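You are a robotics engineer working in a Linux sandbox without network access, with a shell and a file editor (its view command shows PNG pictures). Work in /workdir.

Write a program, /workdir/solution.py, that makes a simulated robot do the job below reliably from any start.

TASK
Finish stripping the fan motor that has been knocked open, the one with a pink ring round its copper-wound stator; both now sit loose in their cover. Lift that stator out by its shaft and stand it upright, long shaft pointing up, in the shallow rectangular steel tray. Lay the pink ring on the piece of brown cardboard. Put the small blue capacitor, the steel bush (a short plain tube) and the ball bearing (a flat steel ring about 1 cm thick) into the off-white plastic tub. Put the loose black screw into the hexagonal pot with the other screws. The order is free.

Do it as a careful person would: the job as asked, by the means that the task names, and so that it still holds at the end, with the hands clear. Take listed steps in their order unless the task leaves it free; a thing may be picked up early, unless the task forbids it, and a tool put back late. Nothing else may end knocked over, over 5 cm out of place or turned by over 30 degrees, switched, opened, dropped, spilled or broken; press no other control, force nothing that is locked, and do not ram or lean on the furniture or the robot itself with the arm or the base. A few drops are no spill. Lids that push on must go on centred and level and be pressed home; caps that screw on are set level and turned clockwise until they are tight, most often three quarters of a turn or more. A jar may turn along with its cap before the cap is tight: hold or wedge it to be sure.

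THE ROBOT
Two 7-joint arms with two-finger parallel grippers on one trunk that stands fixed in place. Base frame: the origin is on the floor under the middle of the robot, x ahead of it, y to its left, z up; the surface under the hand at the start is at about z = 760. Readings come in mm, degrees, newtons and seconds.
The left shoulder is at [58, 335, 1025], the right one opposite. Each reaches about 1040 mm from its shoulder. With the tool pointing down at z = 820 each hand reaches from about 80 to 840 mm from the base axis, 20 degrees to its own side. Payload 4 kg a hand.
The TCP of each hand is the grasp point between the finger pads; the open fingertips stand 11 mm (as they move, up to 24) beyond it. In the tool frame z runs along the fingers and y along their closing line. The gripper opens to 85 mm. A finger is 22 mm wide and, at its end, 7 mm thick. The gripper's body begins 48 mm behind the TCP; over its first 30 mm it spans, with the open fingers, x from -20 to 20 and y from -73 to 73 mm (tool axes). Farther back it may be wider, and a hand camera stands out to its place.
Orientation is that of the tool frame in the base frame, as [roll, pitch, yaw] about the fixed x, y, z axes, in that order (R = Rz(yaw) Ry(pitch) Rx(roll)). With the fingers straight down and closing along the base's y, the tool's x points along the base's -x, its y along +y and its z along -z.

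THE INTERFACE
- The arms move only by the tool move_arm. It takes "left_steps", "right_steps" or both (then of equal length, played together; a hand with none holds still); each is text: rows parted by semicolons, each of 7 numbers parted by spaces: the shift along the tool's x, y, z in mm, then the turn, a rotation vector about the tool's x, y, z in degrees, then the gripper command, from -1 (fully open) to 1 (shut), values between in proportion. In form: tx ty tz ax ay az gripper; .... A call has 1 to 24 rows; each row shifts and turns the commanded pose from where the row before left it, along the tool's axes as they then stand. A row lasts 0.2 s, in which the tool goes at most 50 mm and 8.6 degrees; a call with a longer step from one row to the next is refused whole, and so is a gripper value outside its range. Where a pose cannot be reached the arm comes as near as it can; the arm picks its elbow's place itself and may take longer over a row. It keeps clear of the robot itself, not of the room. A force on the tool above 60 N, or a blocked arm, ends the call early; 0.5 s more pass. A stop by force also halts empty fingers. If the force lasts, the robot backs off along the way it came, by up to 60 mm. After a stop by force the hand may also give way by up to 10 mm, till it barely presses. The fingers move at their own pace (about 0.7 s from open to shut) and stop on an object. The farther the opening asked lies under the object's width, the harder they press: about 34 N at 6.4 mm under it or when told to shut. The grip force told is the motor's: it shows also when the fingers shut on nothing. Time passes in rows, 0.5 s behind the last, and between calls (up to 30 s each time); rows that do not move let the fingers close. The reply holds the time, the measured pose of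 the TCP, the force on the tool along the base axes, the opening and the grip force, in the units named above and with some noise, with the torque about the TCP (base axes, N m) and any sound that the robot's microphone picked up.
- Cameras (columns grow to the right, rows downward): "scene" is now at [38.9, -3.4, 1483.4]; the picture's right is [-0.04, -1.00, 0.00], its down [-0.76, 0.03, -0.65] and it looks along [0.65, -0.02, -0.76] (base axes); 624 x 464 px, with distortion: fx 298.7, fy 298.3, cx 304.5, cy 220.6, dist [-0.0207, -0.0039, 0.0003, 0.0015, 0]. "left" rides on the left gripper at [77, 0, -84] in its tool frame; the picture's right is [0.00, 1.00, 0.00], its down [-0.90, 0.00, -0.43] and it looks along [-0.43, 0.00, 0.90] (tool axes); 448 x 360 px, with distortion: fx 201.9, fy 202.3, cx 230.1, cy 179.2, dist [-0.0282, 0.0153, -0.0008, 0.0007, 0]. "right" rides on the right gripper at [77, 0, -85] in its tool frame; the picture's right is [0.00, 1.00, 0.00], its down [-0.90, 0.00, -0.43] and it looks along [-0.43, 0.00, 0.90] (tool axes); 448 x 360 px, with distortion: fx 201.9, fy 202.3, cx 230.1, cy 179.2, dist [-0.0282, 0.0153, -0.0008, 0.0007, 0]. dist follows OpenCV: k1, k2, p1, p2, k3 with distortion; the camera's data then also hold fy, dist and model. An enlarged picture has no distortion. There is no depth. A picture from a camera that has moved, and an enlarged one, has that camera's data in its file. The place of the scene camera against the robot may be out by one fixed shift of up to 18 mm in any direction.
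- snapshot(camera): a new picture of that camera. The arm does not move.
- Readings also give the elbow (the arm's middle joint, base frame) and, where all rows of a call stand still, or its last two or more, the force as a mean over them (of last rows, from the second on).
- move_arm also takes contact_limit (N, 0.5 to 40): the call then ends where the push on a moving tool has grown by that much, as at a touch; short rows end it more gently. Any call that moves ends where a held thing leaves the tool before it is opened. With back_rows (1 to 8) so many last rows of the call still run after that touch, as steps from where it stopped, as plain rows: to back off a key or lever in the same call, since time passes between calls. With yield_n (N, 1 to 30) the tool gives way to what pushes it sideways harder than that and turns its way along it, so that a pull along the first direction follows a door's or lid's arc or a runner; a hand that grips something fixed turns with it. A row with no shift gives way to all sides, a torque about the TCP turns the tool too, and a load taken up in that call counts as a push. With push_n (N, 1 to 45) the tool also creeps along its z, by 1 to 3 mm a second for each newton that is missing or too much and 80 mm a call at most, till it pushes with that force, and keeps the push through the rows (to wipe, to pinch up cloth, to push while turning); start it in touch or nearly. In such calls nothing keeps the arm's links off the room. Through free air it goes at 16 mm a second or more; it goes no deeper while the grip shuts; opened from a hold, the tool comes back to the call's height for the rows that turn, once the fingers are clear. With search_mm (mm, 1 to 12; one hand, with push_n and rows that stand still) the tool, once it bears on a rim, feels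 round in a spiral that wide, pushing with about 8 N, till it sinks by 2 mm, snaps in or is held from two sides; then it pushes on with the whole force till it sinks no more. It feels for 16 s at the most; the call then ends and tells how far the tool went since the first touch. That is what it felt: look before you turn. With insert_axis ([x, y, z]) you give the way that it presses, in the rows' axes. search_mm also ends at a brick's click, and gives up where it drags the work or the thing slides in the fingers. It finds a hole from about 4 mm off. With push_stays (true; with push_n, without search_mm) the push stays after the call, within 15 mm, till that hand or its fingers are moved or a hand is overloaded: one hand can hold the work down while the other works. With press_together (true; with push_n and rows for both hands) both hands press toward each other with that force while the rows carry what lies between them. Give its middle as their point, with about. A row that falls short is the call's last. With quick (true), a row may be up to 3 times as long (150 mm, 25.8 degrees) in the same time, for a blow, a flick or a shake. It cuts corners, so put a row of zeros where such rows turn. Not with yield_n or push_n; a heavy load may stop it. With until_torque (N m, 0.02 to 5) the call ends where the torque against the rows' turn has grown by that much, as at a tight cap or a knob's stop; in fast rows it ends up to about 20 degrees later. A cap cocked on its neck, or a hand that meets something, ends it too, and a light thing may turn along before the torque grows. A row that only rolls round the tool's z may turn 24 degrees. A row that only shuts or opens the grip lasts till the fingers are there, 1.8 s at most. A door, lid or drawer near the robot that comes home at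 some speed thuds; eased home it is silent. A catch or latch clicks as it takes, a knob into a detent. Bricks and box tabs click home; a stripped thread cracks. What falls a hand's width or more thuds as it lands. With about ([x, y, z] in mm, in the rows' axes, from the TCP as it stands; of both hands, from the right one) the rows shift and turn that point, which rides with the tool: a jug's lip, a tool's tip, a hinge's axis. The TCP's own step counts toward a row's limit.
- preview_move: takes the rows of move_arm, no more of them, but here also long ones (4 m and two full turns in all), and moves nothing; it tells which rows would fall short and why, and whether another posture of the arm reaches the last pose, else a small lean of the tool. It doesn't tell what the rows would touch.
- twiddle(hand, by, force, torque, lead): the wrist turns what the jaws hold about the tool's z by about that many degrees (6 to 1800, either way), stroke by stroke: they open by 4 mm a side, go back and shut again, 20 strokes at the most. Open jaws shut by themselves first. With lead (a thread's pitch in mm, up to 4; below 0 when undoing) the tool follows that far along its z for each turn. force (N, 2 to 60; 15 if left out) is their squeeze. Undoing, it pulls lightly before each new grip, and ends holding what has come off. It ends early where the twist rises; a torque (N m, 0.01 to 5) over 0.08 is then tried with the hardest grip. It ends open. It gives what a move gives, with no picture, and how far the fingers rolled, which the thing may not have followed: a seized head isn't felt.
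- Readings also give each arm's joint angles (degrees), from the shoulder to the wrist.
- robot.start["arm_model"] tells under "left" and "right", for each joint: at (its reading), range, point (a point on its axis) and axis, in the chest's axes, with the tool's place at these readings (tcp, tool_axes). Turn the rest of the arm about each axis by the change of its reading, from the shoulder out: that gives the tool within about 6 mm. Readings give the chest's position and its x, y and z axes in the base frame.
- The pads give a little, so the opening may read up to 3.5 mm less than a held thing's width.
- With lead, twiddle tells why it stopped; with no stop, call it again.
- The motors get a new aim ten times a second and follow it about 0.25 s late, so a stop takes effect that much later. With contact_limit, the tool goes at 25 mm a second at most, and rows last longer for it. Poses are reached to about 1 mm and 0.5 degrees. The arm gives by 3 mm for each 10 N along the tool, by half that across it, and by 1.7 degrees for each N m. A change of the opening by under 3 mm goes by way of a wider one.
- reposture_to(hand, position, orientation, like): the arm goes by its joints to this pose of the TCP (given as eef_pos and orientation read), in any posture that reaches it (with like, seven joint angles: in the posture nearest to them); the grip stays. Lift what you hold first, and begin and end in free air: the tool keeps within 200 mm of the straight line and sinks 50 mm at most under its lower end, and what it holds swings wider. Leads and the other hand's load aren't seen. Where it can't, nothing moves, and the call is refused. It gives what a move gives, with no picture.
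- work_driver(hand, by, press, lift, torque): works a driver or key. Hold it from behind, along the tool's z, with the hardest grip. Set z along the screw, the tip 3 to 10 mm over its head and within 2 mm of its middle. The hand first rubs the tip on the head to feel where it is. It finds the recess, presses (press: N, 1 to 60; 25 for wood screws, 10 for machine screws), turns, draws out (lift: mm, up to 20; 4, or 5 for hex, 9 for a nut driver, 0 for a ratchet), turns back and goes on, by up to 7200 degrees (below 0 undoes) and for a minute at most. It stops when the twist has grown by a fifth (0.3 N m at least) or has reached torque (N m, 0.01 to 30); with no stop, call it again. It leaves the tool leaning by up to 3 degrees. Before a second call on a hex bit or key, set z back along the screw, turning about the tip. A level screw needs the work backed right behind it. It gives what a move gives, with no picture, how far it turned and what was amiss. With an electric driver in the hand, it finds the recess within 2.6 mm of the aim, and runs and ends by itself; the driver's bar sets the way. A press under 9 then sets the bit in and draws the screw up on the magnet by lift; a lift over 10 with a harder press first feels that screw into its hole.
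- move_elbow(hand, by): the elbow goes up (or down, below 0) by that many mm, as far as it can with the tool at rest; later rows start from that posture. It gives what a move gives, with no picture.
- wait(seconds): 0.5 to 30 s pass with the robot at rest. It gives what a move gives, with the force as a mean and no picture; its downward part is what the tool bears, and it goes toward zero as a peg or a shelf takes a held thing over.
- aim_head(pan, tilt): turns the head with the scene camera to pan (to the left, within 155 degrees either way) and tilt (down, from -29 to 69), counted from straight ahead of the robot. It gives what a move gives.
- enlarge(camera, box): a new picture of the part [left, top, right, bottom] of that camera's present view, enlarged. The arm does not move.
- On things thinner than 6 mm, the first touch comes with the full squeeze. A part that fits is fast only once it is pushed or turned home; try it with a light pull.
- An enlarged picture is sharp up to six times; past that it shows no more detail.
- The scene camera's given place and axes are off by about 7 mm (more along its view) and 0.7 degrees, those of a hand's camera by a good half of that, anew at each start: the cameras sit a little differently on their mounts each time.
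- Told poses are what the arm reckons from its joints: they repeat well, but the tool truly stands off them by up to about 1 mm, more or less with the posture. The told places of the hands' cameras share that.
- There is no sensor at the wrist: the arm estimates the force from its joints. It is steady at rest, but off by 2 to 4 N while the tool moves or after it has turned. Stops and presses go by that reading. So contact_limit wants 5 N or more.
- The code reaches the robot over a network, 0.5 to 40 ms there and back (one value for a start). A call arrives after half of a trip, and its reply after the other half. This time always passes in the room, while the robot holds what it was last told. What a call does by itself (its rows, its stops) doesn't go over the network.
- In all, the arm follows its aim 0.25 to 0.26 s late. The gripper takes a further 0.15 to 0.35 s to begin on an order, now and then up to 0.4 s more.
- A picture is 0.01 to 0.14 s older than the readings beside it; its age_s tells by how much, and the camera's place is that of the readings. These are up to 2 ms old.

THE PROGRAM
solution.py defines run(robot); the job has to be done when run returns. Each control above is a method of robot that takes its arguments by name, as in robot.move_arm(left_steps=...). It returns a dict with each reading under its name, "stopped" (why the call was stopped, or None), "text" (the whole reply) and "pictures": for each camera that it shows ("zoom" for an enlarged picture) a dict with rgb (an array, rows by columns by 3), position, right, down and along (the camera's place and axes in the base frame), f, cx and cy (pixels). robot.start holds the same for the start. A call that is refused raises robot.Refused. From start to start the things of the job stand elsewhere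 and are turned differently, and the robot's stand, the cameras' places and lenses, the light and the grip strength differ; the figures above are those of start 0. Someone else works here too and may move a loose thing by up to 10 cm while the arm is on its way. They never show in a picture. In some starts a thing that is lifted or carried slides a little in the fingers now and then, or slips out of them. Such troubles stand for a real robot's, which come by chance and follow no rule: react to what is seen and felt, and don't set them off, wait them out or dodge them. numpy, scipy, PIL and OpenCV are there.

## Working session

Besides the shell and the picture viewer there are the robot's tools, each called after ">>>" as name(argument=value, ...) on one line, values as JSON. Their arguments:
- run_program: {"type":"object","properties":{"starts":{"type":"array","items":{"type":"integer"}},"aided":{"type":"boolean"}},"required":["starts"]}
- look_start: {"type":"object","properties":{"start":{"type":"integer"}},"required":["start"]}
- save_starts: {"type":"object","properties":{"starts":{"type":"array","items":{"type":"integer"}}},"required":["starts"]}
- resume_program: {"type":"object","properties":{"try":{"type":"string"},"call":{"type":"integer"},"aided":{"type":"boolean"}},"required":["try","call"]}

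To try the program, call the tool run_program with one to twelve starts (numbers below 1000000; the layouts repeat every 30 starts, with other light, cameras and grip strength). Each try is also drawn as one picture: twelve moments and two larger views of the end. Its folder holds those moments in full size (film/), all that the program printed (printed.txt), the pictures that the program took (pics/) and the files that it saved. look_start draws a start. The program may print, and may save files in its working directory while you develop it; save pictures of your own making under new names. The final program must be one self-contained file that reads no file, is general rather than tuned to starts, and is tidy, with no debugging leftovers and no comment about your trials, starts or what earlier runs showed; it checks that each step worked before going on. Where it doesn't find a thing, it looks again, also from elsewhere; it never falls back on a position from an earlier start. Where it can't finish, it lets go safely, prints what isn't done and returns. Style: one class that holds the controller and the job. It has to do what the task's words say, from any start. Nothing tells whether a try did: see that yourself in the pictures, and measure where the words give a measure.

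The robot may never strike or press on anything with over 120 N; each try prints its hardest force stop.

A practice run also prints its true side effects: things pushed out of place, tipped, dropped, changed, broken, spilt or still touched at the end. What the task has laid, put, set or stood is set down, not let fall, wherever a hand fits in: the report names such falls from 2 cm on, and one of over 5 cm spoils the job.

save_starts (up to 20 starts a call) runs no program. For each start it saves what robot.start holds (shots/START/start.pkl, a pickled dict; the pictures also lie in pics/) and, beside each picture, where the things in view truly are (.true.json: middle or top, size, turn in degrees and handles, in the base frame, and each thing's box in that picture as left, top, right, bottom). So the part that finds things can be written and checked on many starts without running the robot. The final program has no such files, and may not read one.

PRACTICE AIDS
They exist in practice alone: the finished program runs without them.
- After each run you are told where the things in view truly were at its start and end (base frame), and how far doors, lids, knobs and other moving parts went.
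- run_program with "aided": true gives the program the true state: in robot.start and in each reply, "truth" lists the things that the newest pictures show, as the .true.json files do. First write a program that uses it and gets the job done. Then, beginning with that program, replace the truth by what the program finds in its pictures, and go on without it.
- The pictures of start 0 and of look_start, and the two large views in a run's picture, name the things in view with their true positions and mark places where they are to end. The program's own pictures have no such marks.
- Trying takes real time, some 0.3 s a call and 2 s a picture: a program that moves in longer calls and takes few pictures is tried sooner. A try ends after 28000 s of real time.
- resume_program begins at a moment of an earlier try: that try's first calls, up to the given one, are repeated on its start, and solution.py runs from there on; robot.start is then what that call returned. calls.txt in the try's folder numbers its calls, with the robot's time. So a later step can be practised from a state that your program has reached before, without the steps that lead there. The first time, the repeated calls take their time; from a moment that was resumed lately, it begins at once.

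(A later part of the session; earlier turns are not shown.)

```bash
cd /workdir; sed -n 1,330p dev/job.py
```

```text
# ------------------------------------------------------------------------------ controller and job

class Job:
    """A step that goes wrong raises RuntimeError and is tried again; a thing not found raises LookupError."""

    def __init__(self, robot):
        self.robot, self.now = robot, robot.start
        self.aim = {hand: self.pose(hand) for hand in SIDE}
        self.opening = dict.fromkeys(SIDE, OPEN)
        self.lens = {}          # each hand's camera in its tool's axes
        for hand, (tcp, axes) in self.aim.items():
            view = as_picture(robot.start['pictures'][hand])
            self.lens[hand] = view._replace(position=(view.position - tcp) @ axes, axes=view.axes @ axes)
        self.mount = {camera: np.zeros(6) for camera in ('scene', *SIDE)}
        self.tints = {camera: [] for camera in self.mount}
        self.overview = []      # the head camera's first pictures
        self.view = None        # the latest picture from a hand
        self.place = {}         # where each thing was last known to be
        self.load = {}          # what each hand holds, and its foot in the tool's axes

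    # Moving.

    def pose(self, hand):
        return np.array(self.now[hand + '_eef_pos'], float), turn('xyz', self.now[hand + '_orientation'])

    def width(self, hand):
        return self.now[hand + '_width']

    def row(self, hand, shift=(0, 0, 0), rotation=(0, 0, 0)):
        return ' '.join(f'{value:.4f}' for value in (*shift, *rotation, 1 - 2 * self.opening[hand] / OPEN))

    def grip(self, opening, *hands):
        self.opening.update(dict.fromkeys(hands, min(opening, OPEN)))
        self.now = self.robot.move_arm(**{hand + '_steps': self.row(hand) for hand in hands})

    def move_together(self, goals, speed=200, feel=False):
        """Go straight to a pose with each hand. With feel, stop at a touch and tell whether there was one."""
        legs = {hand: (tcp - self.aim[hand][0], spin_between(self.aim[hand][1], axes))
                for hand, (tcp, axes) in goals.items()}
        count = max(max(norm(way) / (.2 * speed), norm(rotation) / 8, .01) for way, rotation in legs.values())
        shares = np.ones(int(np.ceil(count)))
        if count > .3 and not feel:
            shares = np.r_[.35, .7, shares[2:], .7, .35]
        for batch in np.array_split(shares / shares.sum(), np.ceil(len(shares) / 24)):
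            began, call = dict(self.aim), {'contact_limit': 6.5} if feel else {}
            for hand, (way, rotation) in legs.items():
                rows = []
                for share in batch:
                    tcp, axes = self.aim[hand]
                    rows.append(self.row(hand, share * way @ axes, share * rotation))
                    self.aim[hand] = tcp + share * way, axes @ spin(share * rotation)
                call[hand + '_steps'] = ';'.join(rows)
            self.now = self.robot.move_arm(**call)
            stopped = self.now['stopped']
            if stopped and 'as much as was asked' not in stopped:
                self.aim.update({hand: self.pose(hand) for hand in legs})
                raise RuntimeError(stopped)
            if stopped:
                for hand, (way, _) in legs.items():
                    tcp, axes = began[hand]
                    self.aim[hand] = tcp + unit(way) * (unit(way) @ (self.pose(hand)[0] - tcp)), axes
                return True
        for hand in legs:       # rows are relative, so keep the aim from drifting off the readings
            (tcp, axes), (read_tcp, read_axes) = self.aim[hand], self.pose(hand)
            self.aim[hand] = (tcp + read_tcp) / 2, axes @ spin(.3 * spin_between(axes, read_axes))
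        return False

    def move(self, hand, tcp, axes=None, **manner):
        return self.move_together({hand: (tcp, self.aim[hand][1] if axes is None else axes)}, **manner)

    def shift(self, hand, way, **manner):
        return self.move(hand, self.aim[hand][0] + way, **manner)

    def reposture(self, hand, tcp, axes, joints):
        angles = Rotation.from_matrix(axes).as_euler('xyz', degrees=True)
        try:
            self.now = self.robot.reposture_to(hand=hand, position=tcp.tolist(), orientation=angles.tolist(),
                                               like=joints.tolist())
        except self.robot.Refused:
            return False
        self.aim = {each: self.pose(each) for each in SIDE}
        return True

    def rise(self, hand):
        tcp, axes = self.aim[hand]
        if tcp[2] < TRAVEL - 10:
            tops = [at(tcp, TRAVEL) - back * outward(hand, tcp) for back in range(0, 120, 10)]
            self.move(hand, next((top for top in tops if posture(hand, top, axes)), tops[0]))

    def travel(self, hand, tcp, axes, swivel=None):
        """Go to a pose over the top of everything; with swivel, take up that posture on the way."""
        def arrived():
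            here, facing = self.pose(hand)
            return norm(here - top) < 8 and norm(spin_between(facing, axes)) < 4

        top = at(tcp, max(tcp[2], TRAVEL))
        joints, elbow = posture(hand, top, axes, swivel or 30)
        self.rise(hand)
        twist = abs(joints[6] - self.now[hand + '_joint angles'][6])
        if not swivel and max(twist, norm(spin_between(self.aim[hand][1], axes))) < 125:
            self.move(hand, top, axes, speed=245)
        if swivel or not arrived() or norm(elbow - self.now[hand + '_elbow']) > 260:
            if not self.reposture(hand, top, axes, joints):
                self.move(hand, top, axes)
        if not arrived():
            raise RuntimeError(f'the {hand} hand did not get where it was sent')
        if tcp[2] < top[2] - 1:
            self.move(hand, tcp, axes)

    def park(self, *hands):
        for hand in hands:
            rest = np.array([380.0, 580.0 * SIDE[hand], TRAVEL + 100])
            if norm(self.pose(hand)[0] - rest) > 10:
                self.travel(hand, rest, pointing(20 * SIDE[hand], 0), swivel=25)

    def let_go(self):
        """Set down whatever is still held right where it is, open the fingers and lift the hands."""
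        for hand in sorted(SIDE, key=self.width):
            if hand in self.load:
                name, foot = self.load.pop(hand)
                tcp, axes = self.pose(hand)
                self.place[name] = tcp + axes @ foot
                if self.width(hand) > 3:
                    with suppress(RuntimeError):
                        self.move(hand, at(tcp, BENCH + FINGERTIP), speed=20, feel=True)
            if self.opening[hand] == 0:
                self.grip(self.width(hand) + 8, hand)
        for hand in SIDE:
            self.rise(hand)

    # Seeing.

    def enlarge(self, camera, low, high):
        """A part of a camera's view, in log colour against the bare bench."""
        shot = self.robot.enlarge(camera=camera, box=[int(side) for side in (*low, *high)])['pictures']['zoom']
        bench = bench_colour(shot['rgb'])
        self.tints[camera].append(bench - bench[1])
        colour = np.log(shot['rgb'] + 6.0) - bench[1] - np.median(self.tints[camera], 0)
        return remounted(as_picture(shot)._replace(colour=colour.astype(np.float32)), self.mount[camera])

    def photograph(self, hand, centre, radius):
        """Take a picture of a round patch with a hand's camera and blank out the fingers."""
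        (tcp, axes), lens = self.pose(hand), self.lens[hand]
        pixels = project(lens, (centre + circle(radius) - tcp) @ axes)
        size = np.array(lens.colour.shape[1::-1])
        self.view = self.enlarge(hand, np.clip(pixels.min(0), 0, size - 40), np.clip(pixels.max(0), 40, size))
        for corners in hand_boxes(self.width(hand))[:6]:
            hull = cv2.convexHull(project(self.view, tcp + corners @ axes.T).astype(np.int32))
            cv2.fillConvexPoly(self.view.colour, hull, (np.nan,) * 3)
        return self.view

    def survey(self):
        """Picture the whole bench in six parts from the head, with the arms out of the way."""
        self.park(*SIDE)
        if not self.overview:
            self.now = self.robot.aim_head(pan=0, tilt=50)
        whole = as_picture(self.robot.snapshot(camera='scene')['pictures']['scene'])
        corners = at(AREA[0], BENCH) + at(AREA[1], 0) * list(product((-1.05, 1.05), (-1.05, 1.05), [0]))
        pixels = np.clip(project(whole, corners), 3, np.array(whole.colour.shape[1::-1]) - 3)
        step = np.ptp(pixels, axis=0) / (3, 2)
        lows = pixels.min(0) + step * list(product(range(3), range(2)))
        return [self.enlarge('scene', low - 3, low + step + 3) for low in lows]

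    def sight_pose(self, hand, place, axes, ray, height=TRAVEL):
        """The pose at a height from which the hand's camera sees place along ray."""
        camera = axes @ self.lens[hand].position
        return place - camera + ray * (height + camera[2] - place[2]) / ray[2], axes

    def hover(self, hand, place, slant=0, skew=0):
        """Bring the hand's camera over a place, as steeply as reach allows; tell whether it can get there."""
        heading = azimuth(hand, place) + skew
        for angle in range(slant, 48, 4):
            ray = pointing(heading, angle)[:, 2]
            tcp, axes = self.sight_pose(hand, place, pointing(heading, angle + 12), ray)
            if posture(hand, tcp, axes) and posture(hand, tcp + 20 * axes[:, 0], axes):
                self.travel(hand, tcp, axes)
                return True
        return False

    def barred(self, name):
        """Circles in which a loose part is not to be looked for."""
        taken = [other for other in ('tub', 'pot', 'stator') if name in PARTS and other in self.place]
        return [(self.place[other], 55) for other in taken]

    def look(self, hand, name, place):
        """Look down on a place and follow a thing near it until it lies still under the camera."""
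        for _ in range(4):
            if not self.hover(hand, at(place, FORMS[name][0].z), slant=20 * (name == 'ring')):
                break
            view = self.photograph(hand, at(place, FORMS[name][0].z), max(FORMS[name][0].size) / 2 + 125)
            found = find([view], FORMS[name], place, 115, self.barred(name))
            if found.score > SURE and apart(found.place, place) < 15:
                self.place[name] = found.place
                return found
            if found.score < LIKELY or apart(found.place, place) < 15:
                break
            place = found.place
        return None

    def hints(self, name):
        """Where to look: the last known place, what has changed on the bench, then all round."""
        last = self.place[name]
        yield last
        pictures = self.survey()
        for views in ([changes(*pair) for pair in zip(self.overview, pictures)], pictures):
            found = find(views, FORMS[name], *AREA, self.barred(name))
            if found.score > LIKELY:
                yield found.place
        grid = plane(at(AREA[0], BENCH) - [110, 0, 0], (1, 3), 170).reshape(-1, 3)
        yield from sorted(grid, key=lambda place: apart(place, last))

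    def locate(self, hand, name):
        for place in self.hints(name):
            found = SIDE[hand] * place[1] > -250 and self.look(hand, name, place)
            if found:
                return found
        raise LookupError(f'the {name} is nowhere to be seen')

    def glance(self, hand, known, reach):
        """Find a known thing once more without moving, though the hand may hide half of it."""
        view = self.photograph(hand, known.place, max(known.form.size) / 2 + reach + 20)
        return find([view], [known.form], known.place, reach, unseen=.7)

    def confirm(self, hand, name, known):
        found = self.glance(hand, known, 15)
        if found.score < LIKELY - .05 or apart(found.place, known.place) > 5:
            raise RuntimeError(f'the {name} is no longer where it was')
        return found

    def calibrate(self, hand):
        """Find how the hand's camera sits on its mount, from four views of the ring."""
        centre = at(self.locate(hand, 'ring').place, RING_SEATED)
        pictures = [self.view]
        for skew, tilt, aside, height in ((-60, 12, -.3, 0), (0, 0, 0, 80), (60, 12, .3, 0)):
            axes = pointing(azimuth(hand, centre) + skew, tilt)
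            ray = axes @ ([aside, -.33, 1] @ self.lens[hand].axes)
            self.travel(hand, *self.sight_pose(hand, centre, axes, ray, TRAVEL + height))
            pictures.append(self.photograph(hand, centre, 115))
        self.mount[hand], self.place['cover'] = fit_mount(pictures, centre)

    def contents(self, hand, vessel):
        """A vessel, and a picture of what lies in it."""
        found, (radius, height) = self.locate(hand, vessel), INSIDE[vessel]
        points = plane(at(found.place, BENCH + height), (radius, radius), 1)
        colour = sample([self.view], points)
        colour[apart(points, found.place) > radius] = np.nan
        return found, colour

    def sight_stator(self):
        """The top of the stator's shaft, and its axis."""
        coils = self.locate('left', 'stator')
        shaft = find([self.view], FORMS['shaft'], coils.place, 10)
        if shaft.score > SURE and apart(shaft.place, coils.place) < 4:
            return shaft.place, UP
        heights = [shaft.form._replace(z=shaft.form.z + rise) for rise in (-20, 0, 20, 40)]
        coil_rays, shaft_rays = [], []
        for skew in (-45, 45):
            self.hover('left', coils.place, slant=16, skew=skew)
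            view = self.photograph('left', coils.place, 150)
            coil_rays.append((view.position, find([view], FORMS['stator'], coils.place, 30).place))
            shaft_rays.append((view.position, find([view], heights, coils.place, 65).place))
        top = crossing(shaft_rays)
        return top, unit(top - crossing(coil_rays))

    # Planning.

    def crowding(self, points, *ignored):
        """How far points come within a safe distance of the known things, summed over those."""
        gaps = [np.maximum(apart(points, self.place[name]) - radius, 5 * (points[..., 2] - BENCH - height))
                for name, (radius, height) in BULK.items() if name not in ignored]
        return sum(max(12 - gap.min(), 0) for gap in gaps)

    def choose_grip(self, hand, options, *ignored):
        """The best of some (cost, tcp, axes, opening) that is in reach and has room round the hand."""
        def cost(option):
            own, tcp, axes, opening = option
            points = tcp + hand_boxes(opening, 4).reshape(-1, 3) @ axes.T
            under = sample([self.view], (points * [1, 1, 0] + (BENCH + 10) * UP)[None])[0]
            clutter = (under.min(1) < -.8) & (points[:, 2] < BENCH + 30)
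            return own + 3 * self.crowding(points, *ignored) + .5 * clutter.sum()

        options = [option for option in options
                   if all(posture(hand, option[1] + lift * UP, option[2]) for lift in (0, 120))]
        if not options:
            raise RuntimeError('there is no grip within reach')
        return min(options, key=cost)[1:]

    def plan_pinch(self, hand, name, part):
        """A grip on a small part from above: across it if there is room, else end to end."""
        ahead, form = azimuth(hand, part.place), part.form
        ways = [(0, ahead + skew, form.size[0]) for skew in range(-90, 90, 15)]
        if form.period:
            ways = [(25 * (quarter % 2) + abs(skew), part.yaw + 90 * quarter + skew, form.size[1 - quarter % 2])
                    for quarter in range(4) for skew in (-15, 0, 15)]
        middle = part.place if form.period else at(part.place, (BENCH + form.z) / 2)
        options = []
        for (cost, heading, width), tilt in product(ways, (0, 7, 14, 22, 30, -10, -20)):
            axes, twist = pointing(heading, tilt), abs(wrap(heading - ahead))
            height = max(BENCH + 1.2, form.z - 13) + abs(axes[2]) @ abs(TOE)
            tcp = middle + axes[:, 2] * (height - middle[2]) / axes[2, 2]
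            if twist < 110:
                options.append((cost + .5 * abs(tilt) + .04 * twist, tcp, axes, width + 14))
        return self.choose_grip(hand, options, name)

    def plan_landing(self, target, tilt):
        """The pose that sets the load on target; off its middle only where the shoulder needs that."""
        name, foot = self.load['left']
        if name == 'stator':
            lengthwise = turn('z', target.yaw)[:, 0]
            spots = [(abs(off) / 6, at(target.place, TRAY_FLOOR) + off * lengthwise) for off in range(-28, 29, 14)]
        else:
            inward = -outward('left', target.place)
            spots = [(off ** 2 / 60, at(target.place, CARDBOARD_TOP) + off * inward) for off in range(0, 41, 10)]
        options = []
        for (cost, spot), skew in product(spots, range(-50, 11, 5)):
            axes = pointing(azimuth('left', spot) + skew, tilt)
            tcp = spot - axes @ foot
            over = tcp + 50 * UP
            if posture('left', over, axes) and posture('left', tcp, axes):
                torque = shoulder_torque(over, axes, easiest_swivel(over, axes), MASS[name], spot)
                cost += torque + 10 * max(torque - EASY_TORQUE, 0) + 50 * max(torque - FULL_TORQUE, 0)
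                cost += self.crowding(tcp + hand_boxes(30, 3) @ axes.T, name, 'tray', 'shaft')
                bends = [abs(posture('left', over - back * outward('left', over), axes, swivel)[0][5])
                         for back in (0, 90) for swivel in (30, 45, 60)]
                options.append((cost + .4 * max(15 - min(bends), 0), tcp, axes))     # a straight wrist whirls
        if not options:
            raise RuntimeError(f'the place for the {name} is out of reach')
        return min(options, key=lambda option: option[0])[1:]
```

```bash
cd /workdir; sed -n 331,610p dev/job.py; cat dev/hooks.py
```

```text
    def plan_route(self, tcp, axes):
        """A halt short of the landing pose, such that the load goes round things rather than over them."""
        (name, foot), (start, facing) = self.load['left'], self.aim['left']
        own = ('stator', 'shaft') if name == 'stator' else ('ring',)
        underside = foot + circle(BULK[name][0]) @ axes
        body = np.vstack([*hand_boxes(15, 3), underside])
        lowest = max(BENCH + 62 - (axes @ foot)[2], start[2] + 24)
        options = []
        for back, angle, lift in product((180, 230), range(-60, 61, 15), (0, 25, 50)):
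            halt = at(tcp - back * turn('z', angle) @ outward('left', tcp), lowest + lift)
            shares = np.linspace(0, 1, 10)
            poses = [(at(start + share * (halt - start), halt[2]),
                      facing @ spin(share * spin_between(facing, axes))) for share in shares]
            poses += [(at(halt + share * (tcp - halt), halt[2]), axes) for share in shares]
            swept = np.array([where + body @ way.T for where, way in poses])
            shadow = swept[:, -len(underside):] * [1, 1, 0]
            cost = 5 * self.crowding(swept, *own) + self.crowding(shadow, *own, 'tray', 'cover', 'ring')
            if posture('left', halt, axes):
                options.append((cost + .5 * lift + .1 * (apart(start, halt) + back + abs(angle)), halt))
        return min(options, key=lambda option: option[0])[1]

    # The small parts.

    def close_on(self, hand, name, foot, width, slack):
        self.grip(0, hand)
        if abs(self.width(hand) - width) > slack:
            raise RuntimeError(f'the fingers did not close on the {name}')
        tcp, axes = self.pose(hand)
        self.load[hand] = name, (foot - tcp) @ axes

    def pick(self, hand, name):
        part = self.locate(hand, name)
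        tcp, axes, opening = self.plan_pinch(hand, name, part)
        self.grip(opening, hand)
        self.move(hand, tcp + 120 * UP, axes)
        self.confirm(hand, name, part)
        self.move(hand, tcp - 38 * axes[:, 2], axes, speed=120)
        tcp = tcp + (self.confirm(hand, name, part).place - part.place) / 2
        if self.move(hand, tcp, speed=25, feel=True):
            if self.pose(hand)[0][2] > tcp[2] + 3:
                raise RuntimeError(f'the fingers met something beside the {name}')
            self.shift(hand, UP)
        self.close_on(hand, name, part.place, opening - 14, 6)

    def deliver(self, hand, name, target):
        """Lower the held part into its vessel as far as the hand fits, and release it there."""
        vessel, skew, tilt = PARTS[name]
        axes = pointing(azimuth(hand, target.place) + skew, tilt)
        inward, width = axes[:, 2], self.width(hand)
        self.move(hand, at(self.aim[hand][0], target.place[2] + 52), speed=100)
        self.move(hand, target.place - 55 * inward, axes, speed=150)
        try:
            self.confirm(hand, vessel, target)
        except RuntimeError:
            target = self.locate(hand, vessel)
            self.travel(hand, target.place - 55 * inward, axes)
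        depth = 43 - .73 * width if vessel == 'tub' else 12
        self.move(hand, target.place - 24 * inward, speed=60)
        if self.move(hand, target.place + depth * inward, speed=15, feel=True):
            self.shift(hand, -(7 if vessel == 'tub' else 2) * inward)
        self.grip(width + 5, hand)
        if self.width(hand) < width + 3.5:      # the knuckles press on the vessel
            self.grip(width - 4, hand)
            self.shift(hand, -8 * inward)
            self.grip(width + 5, hand)
        del self.load[hand]
        self.place[name] = target.place
        self.move(hand, target.place - 55 * inward, speed=80)

    def stow(self, name):
        """Put a small part into its vessel; tell whether it is seen there afterwards."""
        vessel = PARTS[name][0]
        hand, idle = sorted(SIDE, key=lambda each: -SIDE[each] * (self.place[name] + self.place[vessel])[1])
        self.park(idle)
        self.grip(OPEN, hand)
        target, before = self.contents(hand, vessel)
        try:
            self.pick(hand, name)
            self.deliver(hand, name, target)
        except RuntimeError as trouble:
            print(f'{name}: {trouble}')
            self.let_go()
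        if apart(self.place[name], self.place[vessel]) > 70:
            return False
        self.rise(hand)
        self.grip(OPEN, hand)
        return unlike(before, self.contents(hand, vessel)[1]).sum() > 25

    # The stator and the ring.

    def ease_shoulder(self, tcp, axes):
        """Swing the left elbow out if the shoulder could not otherwise hold the load out at tcp."""
        (name, foot), here = self.load['left'], self.aim['left'][0]
        elbow = self.now['left_elbow']
        swivel = min(range(-90, 120, 3), key=lambda angle: norm(posture('left', here, axes, angle)[1] - elbow))
        if shoulder_torque(tcp, axes, swivel - 10, MASS[name], tcp + axes @ foot) < EASY_TORQUE:
            return
        for angle in np.arange(easiest_swivel(tcp, axes), swivel + 3, -15)[::-1]:
            joints = min(either_wrist(posture('left', here, axes, angle)[0]),
                         key=lambda angles: abs(angles - self.now['left_joint angles']).sum())
            if not self.reposture('left', here, axes, joints):
                self.move('left', here + 60 * UP, axes, speed=80)
                self.reposture('left', here + 60 * UP, axes, joints)
                self.move('left', here, axes, speed=80)

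    def check_ring_hold(self):
        """Make sure that the ring still hangs about level in the fingers."""
        tcp, axes = self.pose('left')
        top = tcp + axes @ self.load['left'][1] + RING_HEIGHT * UP
        view = self.photograph('left', top, 120)
        misses = abs(ring_misses(view, ring_line(view, top, slack=45), top))
        if len(misses) < 8 or np.percentile(misses, 80) > 22:
            raise RuntimeError('the ring droops in the fingers')

    def carry(self, goal, target, tilt):
        """Lift what the left hand holds, take it to the goal and set it down there."""
        name = self.load['left'][0]
        tcp, axes = self.plan_landing(target, tilt)
        halt = self.plan_route(tcp, axes)
        self.move('left', at(self.aim['left'][0], halt[2]), speed=40)
        self.move('left', halt, axes, speed=130)
        if name == 'ring':
            self.check_ring_hold()
        for _ in range(4):
            found = self.glance('left', target, 110)
            if found.score < LIKELY or apart(found.place, target.place) < 12:
                break
            target, self.place[goal] = found, found.place
            tcp, axes = self.plan_landing(target, tilt)
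        self.move('left', at(tcp - 90 * outward('left', tcp), halt[2]), axes, speed=100)
        self.ease_shoulder(tcp + 50 * UP, axes)
        self.move('left', tcp + 50 * UP, axes, speed=80)
        self.move('left', tcp + 32 * UP, axes, speed=50)
        if not self.move('left', tcp - 12 * UP, speed=10, feel=True):
            raise RuntimeError(f'the {name} did not touch down')
        del self.load['left']
        self.place[name] = target.place
        self.grip(self.width('left') + 18, 'left')
        self.shift('left', -70 * axes[:, 2] if name == 'stator' else 45 * UP, speed=80)
        self.shift('left', 30 * UP - 100 * outward('left', tcp))

    def move_stator(self):
        """Tell whether the stator stands upright in the tray; if not, take it there by its shaft."""
        self.park('right')
        self.grip(OPEN, 'left')
        tray = self.locate('left', 'tray')
        top, axis = self.sight_stator()
        foot, self.place['shaft'] = top - STATOR_HEIGHT * axis, top
        along, across, _ = abs((foot - tray.place) @ turn('z', tray.yaw))
        if along < 45 and across < 10 and lean(axis) < 3:
            return True
        options = []
        for skew in range(-95, 46, 20):
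            axes = leaning(axis) @ pointing(azimuth('left', top) + skew, 68)
            options.append((abs(skew + 35) / 4 + 100 * axes[2, 2], top - 30 * axis - 5 * axes[:, 2], axes, 50))
        tcp, axes, opening = self.choose_grip('left', options, 'stator', 'shaft')
        self.travel('left', tcp + 75 * axis, axes, swivel=55)
        self.confirm('left', 'stator', Found(1, top, 0, FORMS['shaft'][0]._replace(z=top[2])))
        self.grip(opening, 'left')
        if self.move('left', tcp, speed=25, feel=True):
            raise RuntimeError('the fingers met something beside the shaft')
        self.close_on('left', 'stator', foot, 15, 4)
        self.carry('tray', tray, 68)
        return False

    def unseat_ring(self, top):
        """Too little of the seated ring shows for one hand, so both lift it onto the cover's rim."""
        self.hover('left', top + [0, 330, 0])
        self.grip(OPEN, 'right')
        shift = self.locate('right', 'ring').place - top
        if apart(shift, 0 * shift) > 6:
            raise RuntimeError('the ring is no longer where it was')
        grips = {}
        for hand, middle in (('right', top + shift), ('left', top)):
            axes = pointing(-90 * SIDE[hand], 25)
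            toe = at(middle, COVER_TOP + 1) + RING_RADIUS * axes[:, 1] + [0, 5 * SIDE[hand], 0]
            grips[hand] = toe - axes @ TOE, axes
            self.travel(hand, grips[hand][0] + 60 * UP, axes)

        def both(aside, up, **manner):
            return self.move_together({hand: (tcp + [0, aside, up], axes)
                                       for hand, (tcp, axes) in grips.items()}, **manner)

        self.grip(28, *SIDE)
        both(0, 15, speed=80)
        if both(0, 0, speed=20, feel=True) and self.pose('left')[0][2] > grips['left'][0][2] + 3:
            raise RuntimeError('the fingers met something beside the ring')
        self.grip(0, *SIDE)
        for hand in SIDE:
            self.close_on(hand, 'ring', top, 11, 3)
        both(0, 24, speed=25)
        both(45, 24, speed=50)
        both(45, 16, speed=15)
        self.load.clear()
        self.place['ring'] = top + [0, 45, 0]
        self.grip(28, *SIDE)
        both(45, 80, speed=100)

    def move_ring(self):
        """Tell whether the ring lies on the cardboard; if not, bring it a step nearer to that."""
        self.park('right')
        self.grip(OPEN, 'left')
        if apart(self.place['stator'], self.place['ring']) < 60:
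            raise LookupError('the stator is still in the way')
        cardboard = self.locate('left', 'cardboard')
        ring = self.locate('left', 'ring')
        top, axis = fit_ring(self.view, ring.place)
        if apart(top, cardboard.place) < 46 and top[2] < CARDBOARD_TOP + RING_HEIGHT + 6 and lean(axis) < 5:
            return True
        if abs(top[2] - RING_SEATED) < 5 and lean(axis) < 5 and apart(top, self.place['cover']) < 110:
            self.place['cover'] = ring.place
            self.unseat_ring(ring.place)
            return False
        tilt = np.interp(apart(cardboard.place, SHOULDER['left']), (780, 950), (42, 58))
        foot, options = top - RING_HEIGHT * axis, []
        for skew in range(-110, 91, 10):
            level = pointing(azimuth('left', top) + skew, tilt)
            reach = RING_RADIUS * level[:, 1] - level[:, 1] + 9 * unit(at(level[:, 2], 0)) + 2.5 * UP - level @ TOE
            options.append((abs(skew + 40) / 5, foot + leaning(axis) @ reach, leaning(axis) @ level, 30))
        tcp, axes, opening = self.choose_grip('left', options, 'ring')
        self.grip(opening, 'left')
        self.travel('left', tcp + 60 * axis, axes, swivel=55)
        if lean(axis) < 5:
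            self.confirm('left', 'ring', ring._replace(place=top, form=ring.form._replace(z=top[2])))
        self.move('left', tcp + 30 * axis, axes)
        if self.move('left', tcp, speed=20, feel=True) and self.pose('left')[0][2] > tcp[2] + 3:
            raise RuntimeError('the fingers met something beside the ring')
        self.close_on('left', 'ring', foot, 12, 4)
        self.carry('cardboard', cardboard, tilt)
        return False

    # The whole.

    def get_bearings(self):
        """Find everything roughly from the head, and calibrate all three cameras on the ring."""
        self.overview = self.survey()
        rough = self.place['ring'] = find(self.overview, FORMS['ring'][:1], *AREA).place
        for hand in SIDE:
            self.park(*SIDE)
            self.mount[hand] = np.zeros(6)
            self.grip(OPEN, hand)
            self.calibrate(hand)
        self.mount['scene'][:3] = self.overview[0].axes @ (self.place['cover'] - rough)
        self.overview = [remounted(picture, self.mount['scene']) for picture in self.overview]
        self.place['stator'] = self.place['shaft'] = self.place['cover']
        for name in ('tub', 'pot', 'tray', 'cardboard', *PARTS):
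            self.place[name] = find(self.overview, FORMS[name], *AREA, self.barred(name)).place
        return True

    def persist(self, step, *arguments):
        """Repeat a step until it sees its work done; tell whether it did."""
        for _ in range(TRIES):
            try:
                if step(*arguments):
                    return True
            except (RuntimeError, LookupError, self.robot.Refused) as trouble:
                print(trouble)
                with suppress(RuntimeError, self.robot.Refused):
                    self.let_go()
                if isinstance(trouble, LookupError):
                    break
        return False

    def run(self):
        if not self.persist(self.get_bearings):
            print('Not done: anything, as the motor with the pink ring was not found.')
            return
        done = {f'{name} into the {PARTS[name][0]}': self.persist(self.stow, name) for name in PARTS}
        placed = self.persist(self.move_stator)
        done['ring onto the cardboard'] = self.persist(self.move_ring)
        done['stator into the tray'] = placed and self.persist(self.move_stator)
        with suppress(RuntimeError, self.robot.Refused):
            self.park(*SIDE)
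        missing = [task for task, finished in done.items() if not finished]
        print('Not done: ' + ', '.join(missing) + '.' if missing else 'Done.')


def run(robot):
    Job(robot).run()


# ======== development hooks (never part of the final file) ========
import pickle, time, sys, traceback
np.set_printoptions(precision=1,suppress=True,linewidth=200)
NAMES=dict(stator='burnt fan stator',tray='parts tray',ring='old fan rotor ring',cardboard='cardboard piece',capacitor='old capacitor',tub='plastic tub',bush='steel bush',bearing='ball bearing',screw='thick cover screw',pot='hexagonal pot',cover='rewound fan bottom cover')
OUT=open('trace.txt','w'); TR={}; LOG=[]; J=[]; _print=print
def note(*a): _print('%6.1f'%(J[0].now['clock'] if J else 0),*a,file=OUT,flush=True)
def print(*a): note('PRINT',*a); _print('%.0f'%J[0].now['clock'],*[str(x)[:75] for x in a])
def callers(): return [f.name for f in traceback.extract_stack() if hasattr(Job,f.name) and f.name not in('run','persist','move','move_together','enlarge','photograph')]
class Spy:
    def __init__(s,robot): s._r=robot; s.start=robot.start; s.Refused=robot.Refused
    def __getattr__(s,name):
        def call(**k):
            try: rep=getattr(s._r,name)(**k)
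            except s.Refused as e: note('REFUSED',name,e); raise
            held=[v[0] for v in J[0].load.values()]
            for t in rep.get('truth') or []:
                for key,n in NAMES.items():
                    if t['name']==n and not (key=='tray' and 'top' not in t):
                        c=np.array(t.get('centre',t.get('top')))
                        if key in TR and norm(c-TR[key]['c'])>3: note('HELD' if key in held else 'MOVED',key,TR[key]['c'],c,'tilt',t.get('tilt'),*[('in hand',(c-J[0].pose(h)[0])@J[0].pose(h)[1]) for h,v in J[0].load.items() if v[0]==key])
                        TR[key]=dict(t,c=c)
            if name=='enlarge':
                LOG.append(dict(pic=rep['pictures']['zoom'],cam=k['camera'],label=callers(),truth=dict(TR),mount=J[0].mount[k['camera']].copy(),finds=[],now={a:v for a,v in J[0].now.items() if a not in('pictures','truth','text','arm_model')}))
            elif 'clock' in rep:
                J[0].now=rep
                for h in SIDE:
                    if h+'_steps' in k or k.get('hand')==h: note('   ',name[:6],'/'.join(callers()[-2:]),h[0],rep[h+'_eef_pos'],'F',rep[h+'_contact_force'],'w',rep[h+'_width'],rep[h+'_grip_force'],'q',np.round(rep[h+'_joint angles']).astype(int),'Ez %.0f'%rep[h+'_elbow'][2],('STOP '+rep['stopped'][:80]) if rep['stopped'] else '',*['SHORT' for a in rep if 'out of reach' in a])
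            return rep
        return call
_find=find
def find(pictures,forms,centre,reach,barred=(),unseen=3):
    f=_find(pictures,forms,centre,reach,barred,unseen); k=[n for n in FORMS if any(g.size==f.form.size for g in FORMS[n])][0]; t=TR.get('stator' if k=='shaft' else k)
    note('FIND',k,callers()[-1],'#%d'%(len(LOG)-1),'score %.2f'%f.score,f.place,'yaw %.0f'%f.yaw,f.form.size,'off %.1f'%apart(f.place,at(centre,0)),*(('err',(f.place-t['c'])[:2]) if t else ()))
    LOG[-1]['finds'].append((k,f.score,f.place,f.yaw,np.array(centre),reach)); return f
def traced(name,show=lambda r:r,owner=None):
    fn=getattr(owner,name) if owner else globals()[name]
    def g(*a,**k):
        t=time.process_time(); r=fn(*a,**k); note(name.upper(),show(r),'%.1fs'%(time.process_time()-t)); return r
    setattr(owner,name,g) if owner else globals().__setitem__(name,g)
def ht(r): return (r[0],Rotation.from_matrix(r[1]).as_euler('xyz',degrees=True),*r[2:])
traced('fit_mount',lambda r:(np.round(r[0],2).tolist(),r[1],r[1]-TR['ring']['c'] if TR else '')); traced('fit_ring',lambda r:(r[0],'lean %.1f'%lean(r[1])))
traced('unlike',lambda r:int(r.sum()))
for n in('choose_grip','plan_landing'): traced(n,ht,Job)
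traced('plan_route',owner=Job); traced('sight_stator',lambda r:(r[0],'lean %.1f'%lean(r[1])),Job)
def script(j): j.run()
def run(robot):
    t=time.time(); j=Job(Spy(robot)); J.append(j)
    try: script(j)
    finally:
        for e in LOG: e['pic']=dict(e['pic'],rgb=cv2.imencode('.png',e['pic']['rgb'])[1])
        pickle.dump(LOG,open('log.pkl','wb')); _print('real %.0f'%(time.time()-t))
```

>>> run_program(starts=[0,4,7], aided=true)

```text
start 0: the program ran to its end; ended at 376 s after 218 calls; force stops 0; side effects: none; picture: runs/012_start0/film.png
truly, at the start (base frame, mm): burnt fan stator middle [500.0, -70.0, 837.0], turned -90.0 degrees; parts tray top [895.0, 315.0, 764.0], turned -143.0 degrees; old fan rotor ring middle [500.0, -70.0, 792.0], turned -90.0 degrees; cardboard piece middle [894.0, 37.0, 762.0], turned 5.0 degrees; old capacitor middle [698.0, 130.0, 770.0], turned 171.0 degrees; plastic tub middle [520.0, 270.0, 803.0], turned -90.0 degrees; steel bush middle [526.0, 150.0, 770.0], turned -7.0 degrees; ball bearing middle [540.0, 92.0, 765.0], turned -176.0 degrees; thick cover screw middle [519.0, -388.0, 765.0], turned -110.0 degrees; hexagonal pot middle [657.0, -65.0, 780.0], turned -84.0 degrees; rewound fan bottom cover middle [500.0, -70.0, 778.0], turned -90.0 degrees; long screwdriver middle [552.0, -212.0, 773.0], turned 41.0 degrees; long-nose pliers handle middle [543.0, -282.0, 764.0], turned to 24.0 degrees (shut 0.0, open 24.0); claw hammer middle [526.0, -337.0, 784.0], turned -162.0 degrees; long-nose pliers middle [579.0, -288.0, 764.0], turned 68.0 degrees; short screwdriver middle [675.0, -152.0, 770.0], turned 52.0 degrees
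truly, at the end (base frame, mm): burnt fan stator middle [897.0, 313.0, 836.0], turned -29.0 degrees; parts tray top [895.0, 315.0, 764.0], turned -143.0 degrees; old fan rotor ring middle [895.0, 37.0, 777.0], turned -70.0 degrees; cardboard piece middle [894.0, 37.0, 762.0], turned 5.0 degrees; old capacitor middle [540.0, 249.0, 774.0], turned -137.0 degrees; plastic tub middle [520.0, 270.0, 803.0], turned -90.0 degrees; steel bush middle [512.0, 286.0, 780.0], turned -32.0 degrees; ball bearing middle [510.0, 259.0, 769.0], turned -76.0 degrees; hexagonal pot middle [657.0, -65.0, 780.0], turned -84.0 degrees; bunch of burnt copper wire middle [596.0, -491.0, 879.0], turned 180.0 degrees; bunch of burnt copper wire middle [596.0, -453.0, 879.0], turned 90.0 degrees; rewound fan stator middle [540.0, 570.0, 837.0], turned -90.0 degrees; winder crank middle [613.0, -474.0, 867.0], turned to 0.0 degrees (shut 0.0, open 360.0); bunch of burnt copper wire middle [634.0, -491.0, 879.0], turned -90.0 degrees; winding wire middle [469.0, -558.0, 761.0]; steel pin middle [472.0, -611.0, 762.0], turned 60.0 degrees
truly, parts that move: long-nose pliers handle turns from 0 (shut) to 24 (open) degrees: 24 at the start, 24 to 24 on the way, 24 at the end; winder crank turns from 0 (shut) to 360 (open) degrees: 0 at the start, 0 to 0 on the way, 0 at the end; combination pliers handle turns from 0 (shut) to 32 (open) degrees: 0 at the start, 0 to 0 on the way, 0 at the end
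376 Done.
real 682

start 4: the program ran to its end; ended at 385 s after 222 calls; force stops 0; side effects: none; picture: runs/012_start4/film.png
truly, at the start (base frame, mm): burnt fan stator middle [500.0, 30.0, 837.0], turned -90.0 degrees; parts tray top [891.0, 390.0, 764.0], turned -157.0 degrees; old fan rotor ring middle [500.0, 30.0, 792.0], turned -90.0 degrees; cardboard piece middle [923.0, 180.0, 762.0], turned 179.0 degrees; old capacitor middle [525.0, 232.0, 770.0], turned 63.0 degrees; plastic tub middle [516.0, 347.0, 803.0], turned 132.0 degrees; steel bush middle [629.0, 265.0, 770.0], turned -168.0 degrees; ball bearing middle [722.0, 386.0, 765.0], turned 24.0 degrees; thick cover screw middle [519.0, -288.0, 765.0], turned -110.0 degrees; hexagonal pot middle [657.0, 35.0, 780.0], turned -84.0 degrees; rewound fan bottom cover middle [500.0, 30.0, 778.0], turned -90.0 degrees; slot insulating paper middle [650.0, 412.0, 760.0], its own corners [[605.0, 427.0, 760.0], [645.0, 364.0, 760.0], [696.0, 397.0, 760.0], [655.0, 460.0, 760.0]], 100% lying open; long screwdriver middle [552.0, -112.0, 773.0], turned 41.0 degrees; leather wallet middle [622.0, 512.0, 774.0], turned -104.0 degrees; long-nose pliers handle middle [543.0, -182.0, 764.0], turned to 24.0 degrees (shut 0.0, open 24.0); thin screwdriver middle [679.0, 124.0, 766.0], turned 37.0 degrees
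truly, at the end (base frame, mm): burnt fan stator middle [894.0, 389.0, 836.0], turned -31.0 degrees; parts tray top [891.0, 390.0, 764.0], turned -157.0 degrees; old fan rotor ring middle [924.0, 180.0, 777.0], turned -76.0 degrees; cardboard piece middle [923.0, 180.0, 762.0], turned 179.0 degrees; old capacitor middle [543.0, 343.0, 783.0], turned -83.0 degrees; plastic tub middle [512.0, 349.0, 803.0], turned 132.0 degrees; steel bush middle [503.0, 365.0, 780.0], turned 154.0 degrees; ball bearing middle [506.0, 340.0, 769.0], turned 76.0 degrees; hexagonal pot middle [657.0, 35.0, 780.0], turned -84.0 degrees; winding wire spool middle [536.0, -541.0, 787.0], turned -90.0 degrees; rewound fan stator middle [540.0, 670.0, 837.0], turned -90.0 degrees; steel pin middle [472.0, -511.0, 762.0], turned 60.0 degrees; bunch of burnt copper wire middle [596.0, -391.0, 879.0], turned 180.0 degrees; steel pin middle [498.0, -485.0, 762.0], turned 40.0 degrees; burnt fan bottom cover middle [540.0, 670.0, 778.0], turned -70.0 degrees; winding wire middle [469.0, -458.0, 761.0]
truly, parts that move: long-nose pliers handle turns from 0 (shut) to 24 (open) degrees: 24 at the start, 24 to 24 on the way, 24 at the end; combination pliers handle turns from 0 (shut) to 32 (open) degrees: 0 at the start, 0 to 0 on the way, 0 at the end; winder crank turns from 0 (shut) to 360 (open) degrees: 0 at the start, 0 to 0 on the way, 0 at the end
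385 Done.
real 665

start 7: the program ran to its end; ended at 396 s after 235 calls; force stops 0; side effects: none; picture: runs/012_start7/film.png
truly, at the start (base frame, mm): burnt fan stator middle [450.0, -20.0, 837.0], turned -90.0 degrees; parts tray top [844.0, 402.0, 764.0], turned -141.0 degrees; old fan rotor ring middle [450.0, -20.0, 792.0], turned -90.0 degrees; cardboard piece middle [888.0, 105.0, 762.0], turned 106.0 degrees; old capacitor middle [750.0, 236.0, 770.0], turned -130.0 degrees; plastic tub middle [432.0, 295.0, 803.0], turned 14.0 degrees; steel bush middle [593.0, 275.0, 770.0], turned 10.0 degrees; ball bearing middle [469.0, 150.0, 765.0], turned -74.0 degrees; thick cover screw middle [469.0, -338.0, 765.0], turned -110.0 degrees; hexagonal pot middle [607.0, -15.0, 780.0], turned -84.0 degrees; rewound fan bottom cover middle [450.0, -20.0, 778.0], turned -90.0 degrees; slot insulating paper middle [600.0, 362.0, 760.0], its own corners [[555.0, 377.0, 760.0], [595.0, 314.0, 760.0], [646.0, 347.0, 760.0], [605.0, 410.0, 760.0]], 100% lying open; leather wallet middle [572.0, 462.0, 774.0], turned -104.0 degrees; long screwdriver middle [502.0, -162.0, 773.0], turned 41.0 degrees; long-nose pliers handle middle [493.0, -232.0, 764.0], turned to 24.0 degrees (shut 0.0, open 24.0); short screwdriver middle [625.0, -102.0, 770.0], turned 52.0 degrees
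truly, at the end (base frame, mm): burnt fan stator middle [845.0, 401.0, 836.0], turned -23.0 degrees; parts tray top [844.0, 402.0, 764.0], turned -141.0 degrees; old fan rotor ring middle [891.0, 103.0, 777.0], turned -77.0 degrees; cardboard piece middle [888.0, 105.0, 762.0], turned 106.0 degrees; old capacitor middle [451.0, 285.0, 779.0], turned 176.0 degrees; plastic tub middle [432.0, 295.0, 803.0], turned 14.0 degrees; steel bush middle [426.0, 311.0, 774.0], turned -52.0 degrees; ball bearing middle [417.0, 275.0, 769.0], turned -23.0 degrees; hexagonal pot middle [607.0, -15.0, 780.0], turned -84.0 degrees; bunch of burnt copper wire middle [546.0, -441.0, 879.0], turned 180.0 degrees; bunch of burnt copper wire middle [546.0, -403.0, 879.0], turned 90.0 degrees; rewound fan stator middle [490.0, 620.0, 837.0], turned -90.0 degrees; winding wire spool middle [486.0, -591.0, 787.0], turned -90.0 degrees; bunch of burnt copper wire middle [584.0, -441.0, 879.0], turned -90.0 degrees; winder crank middle [563.0, -424.0, 867.0], turned to 0.0 degrees (shut 0.0, open 360.0); steel pin middle [422.0, -561.0, 762.0], turned 60.0 degrees
truly, parts that move: long-nose pliers handle turns from 0 (shut) to 24 (open) degrees: 24 at the start, 24 to 24 on the way, 24 at the end; winder crank turns from 0 (shut) to 360 (open) degrees: 0 at the start, 0 to 0 on the way, 0 at the end; combination pliers handle turns from 0 (shut) to 32 (open) degrees: 0 at the start, 0 to 0 on the way, 0 at the end
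135 bearing: stopped in row 8 (left hand): the held thing left the tool; the co
396 Done.
real 650
```

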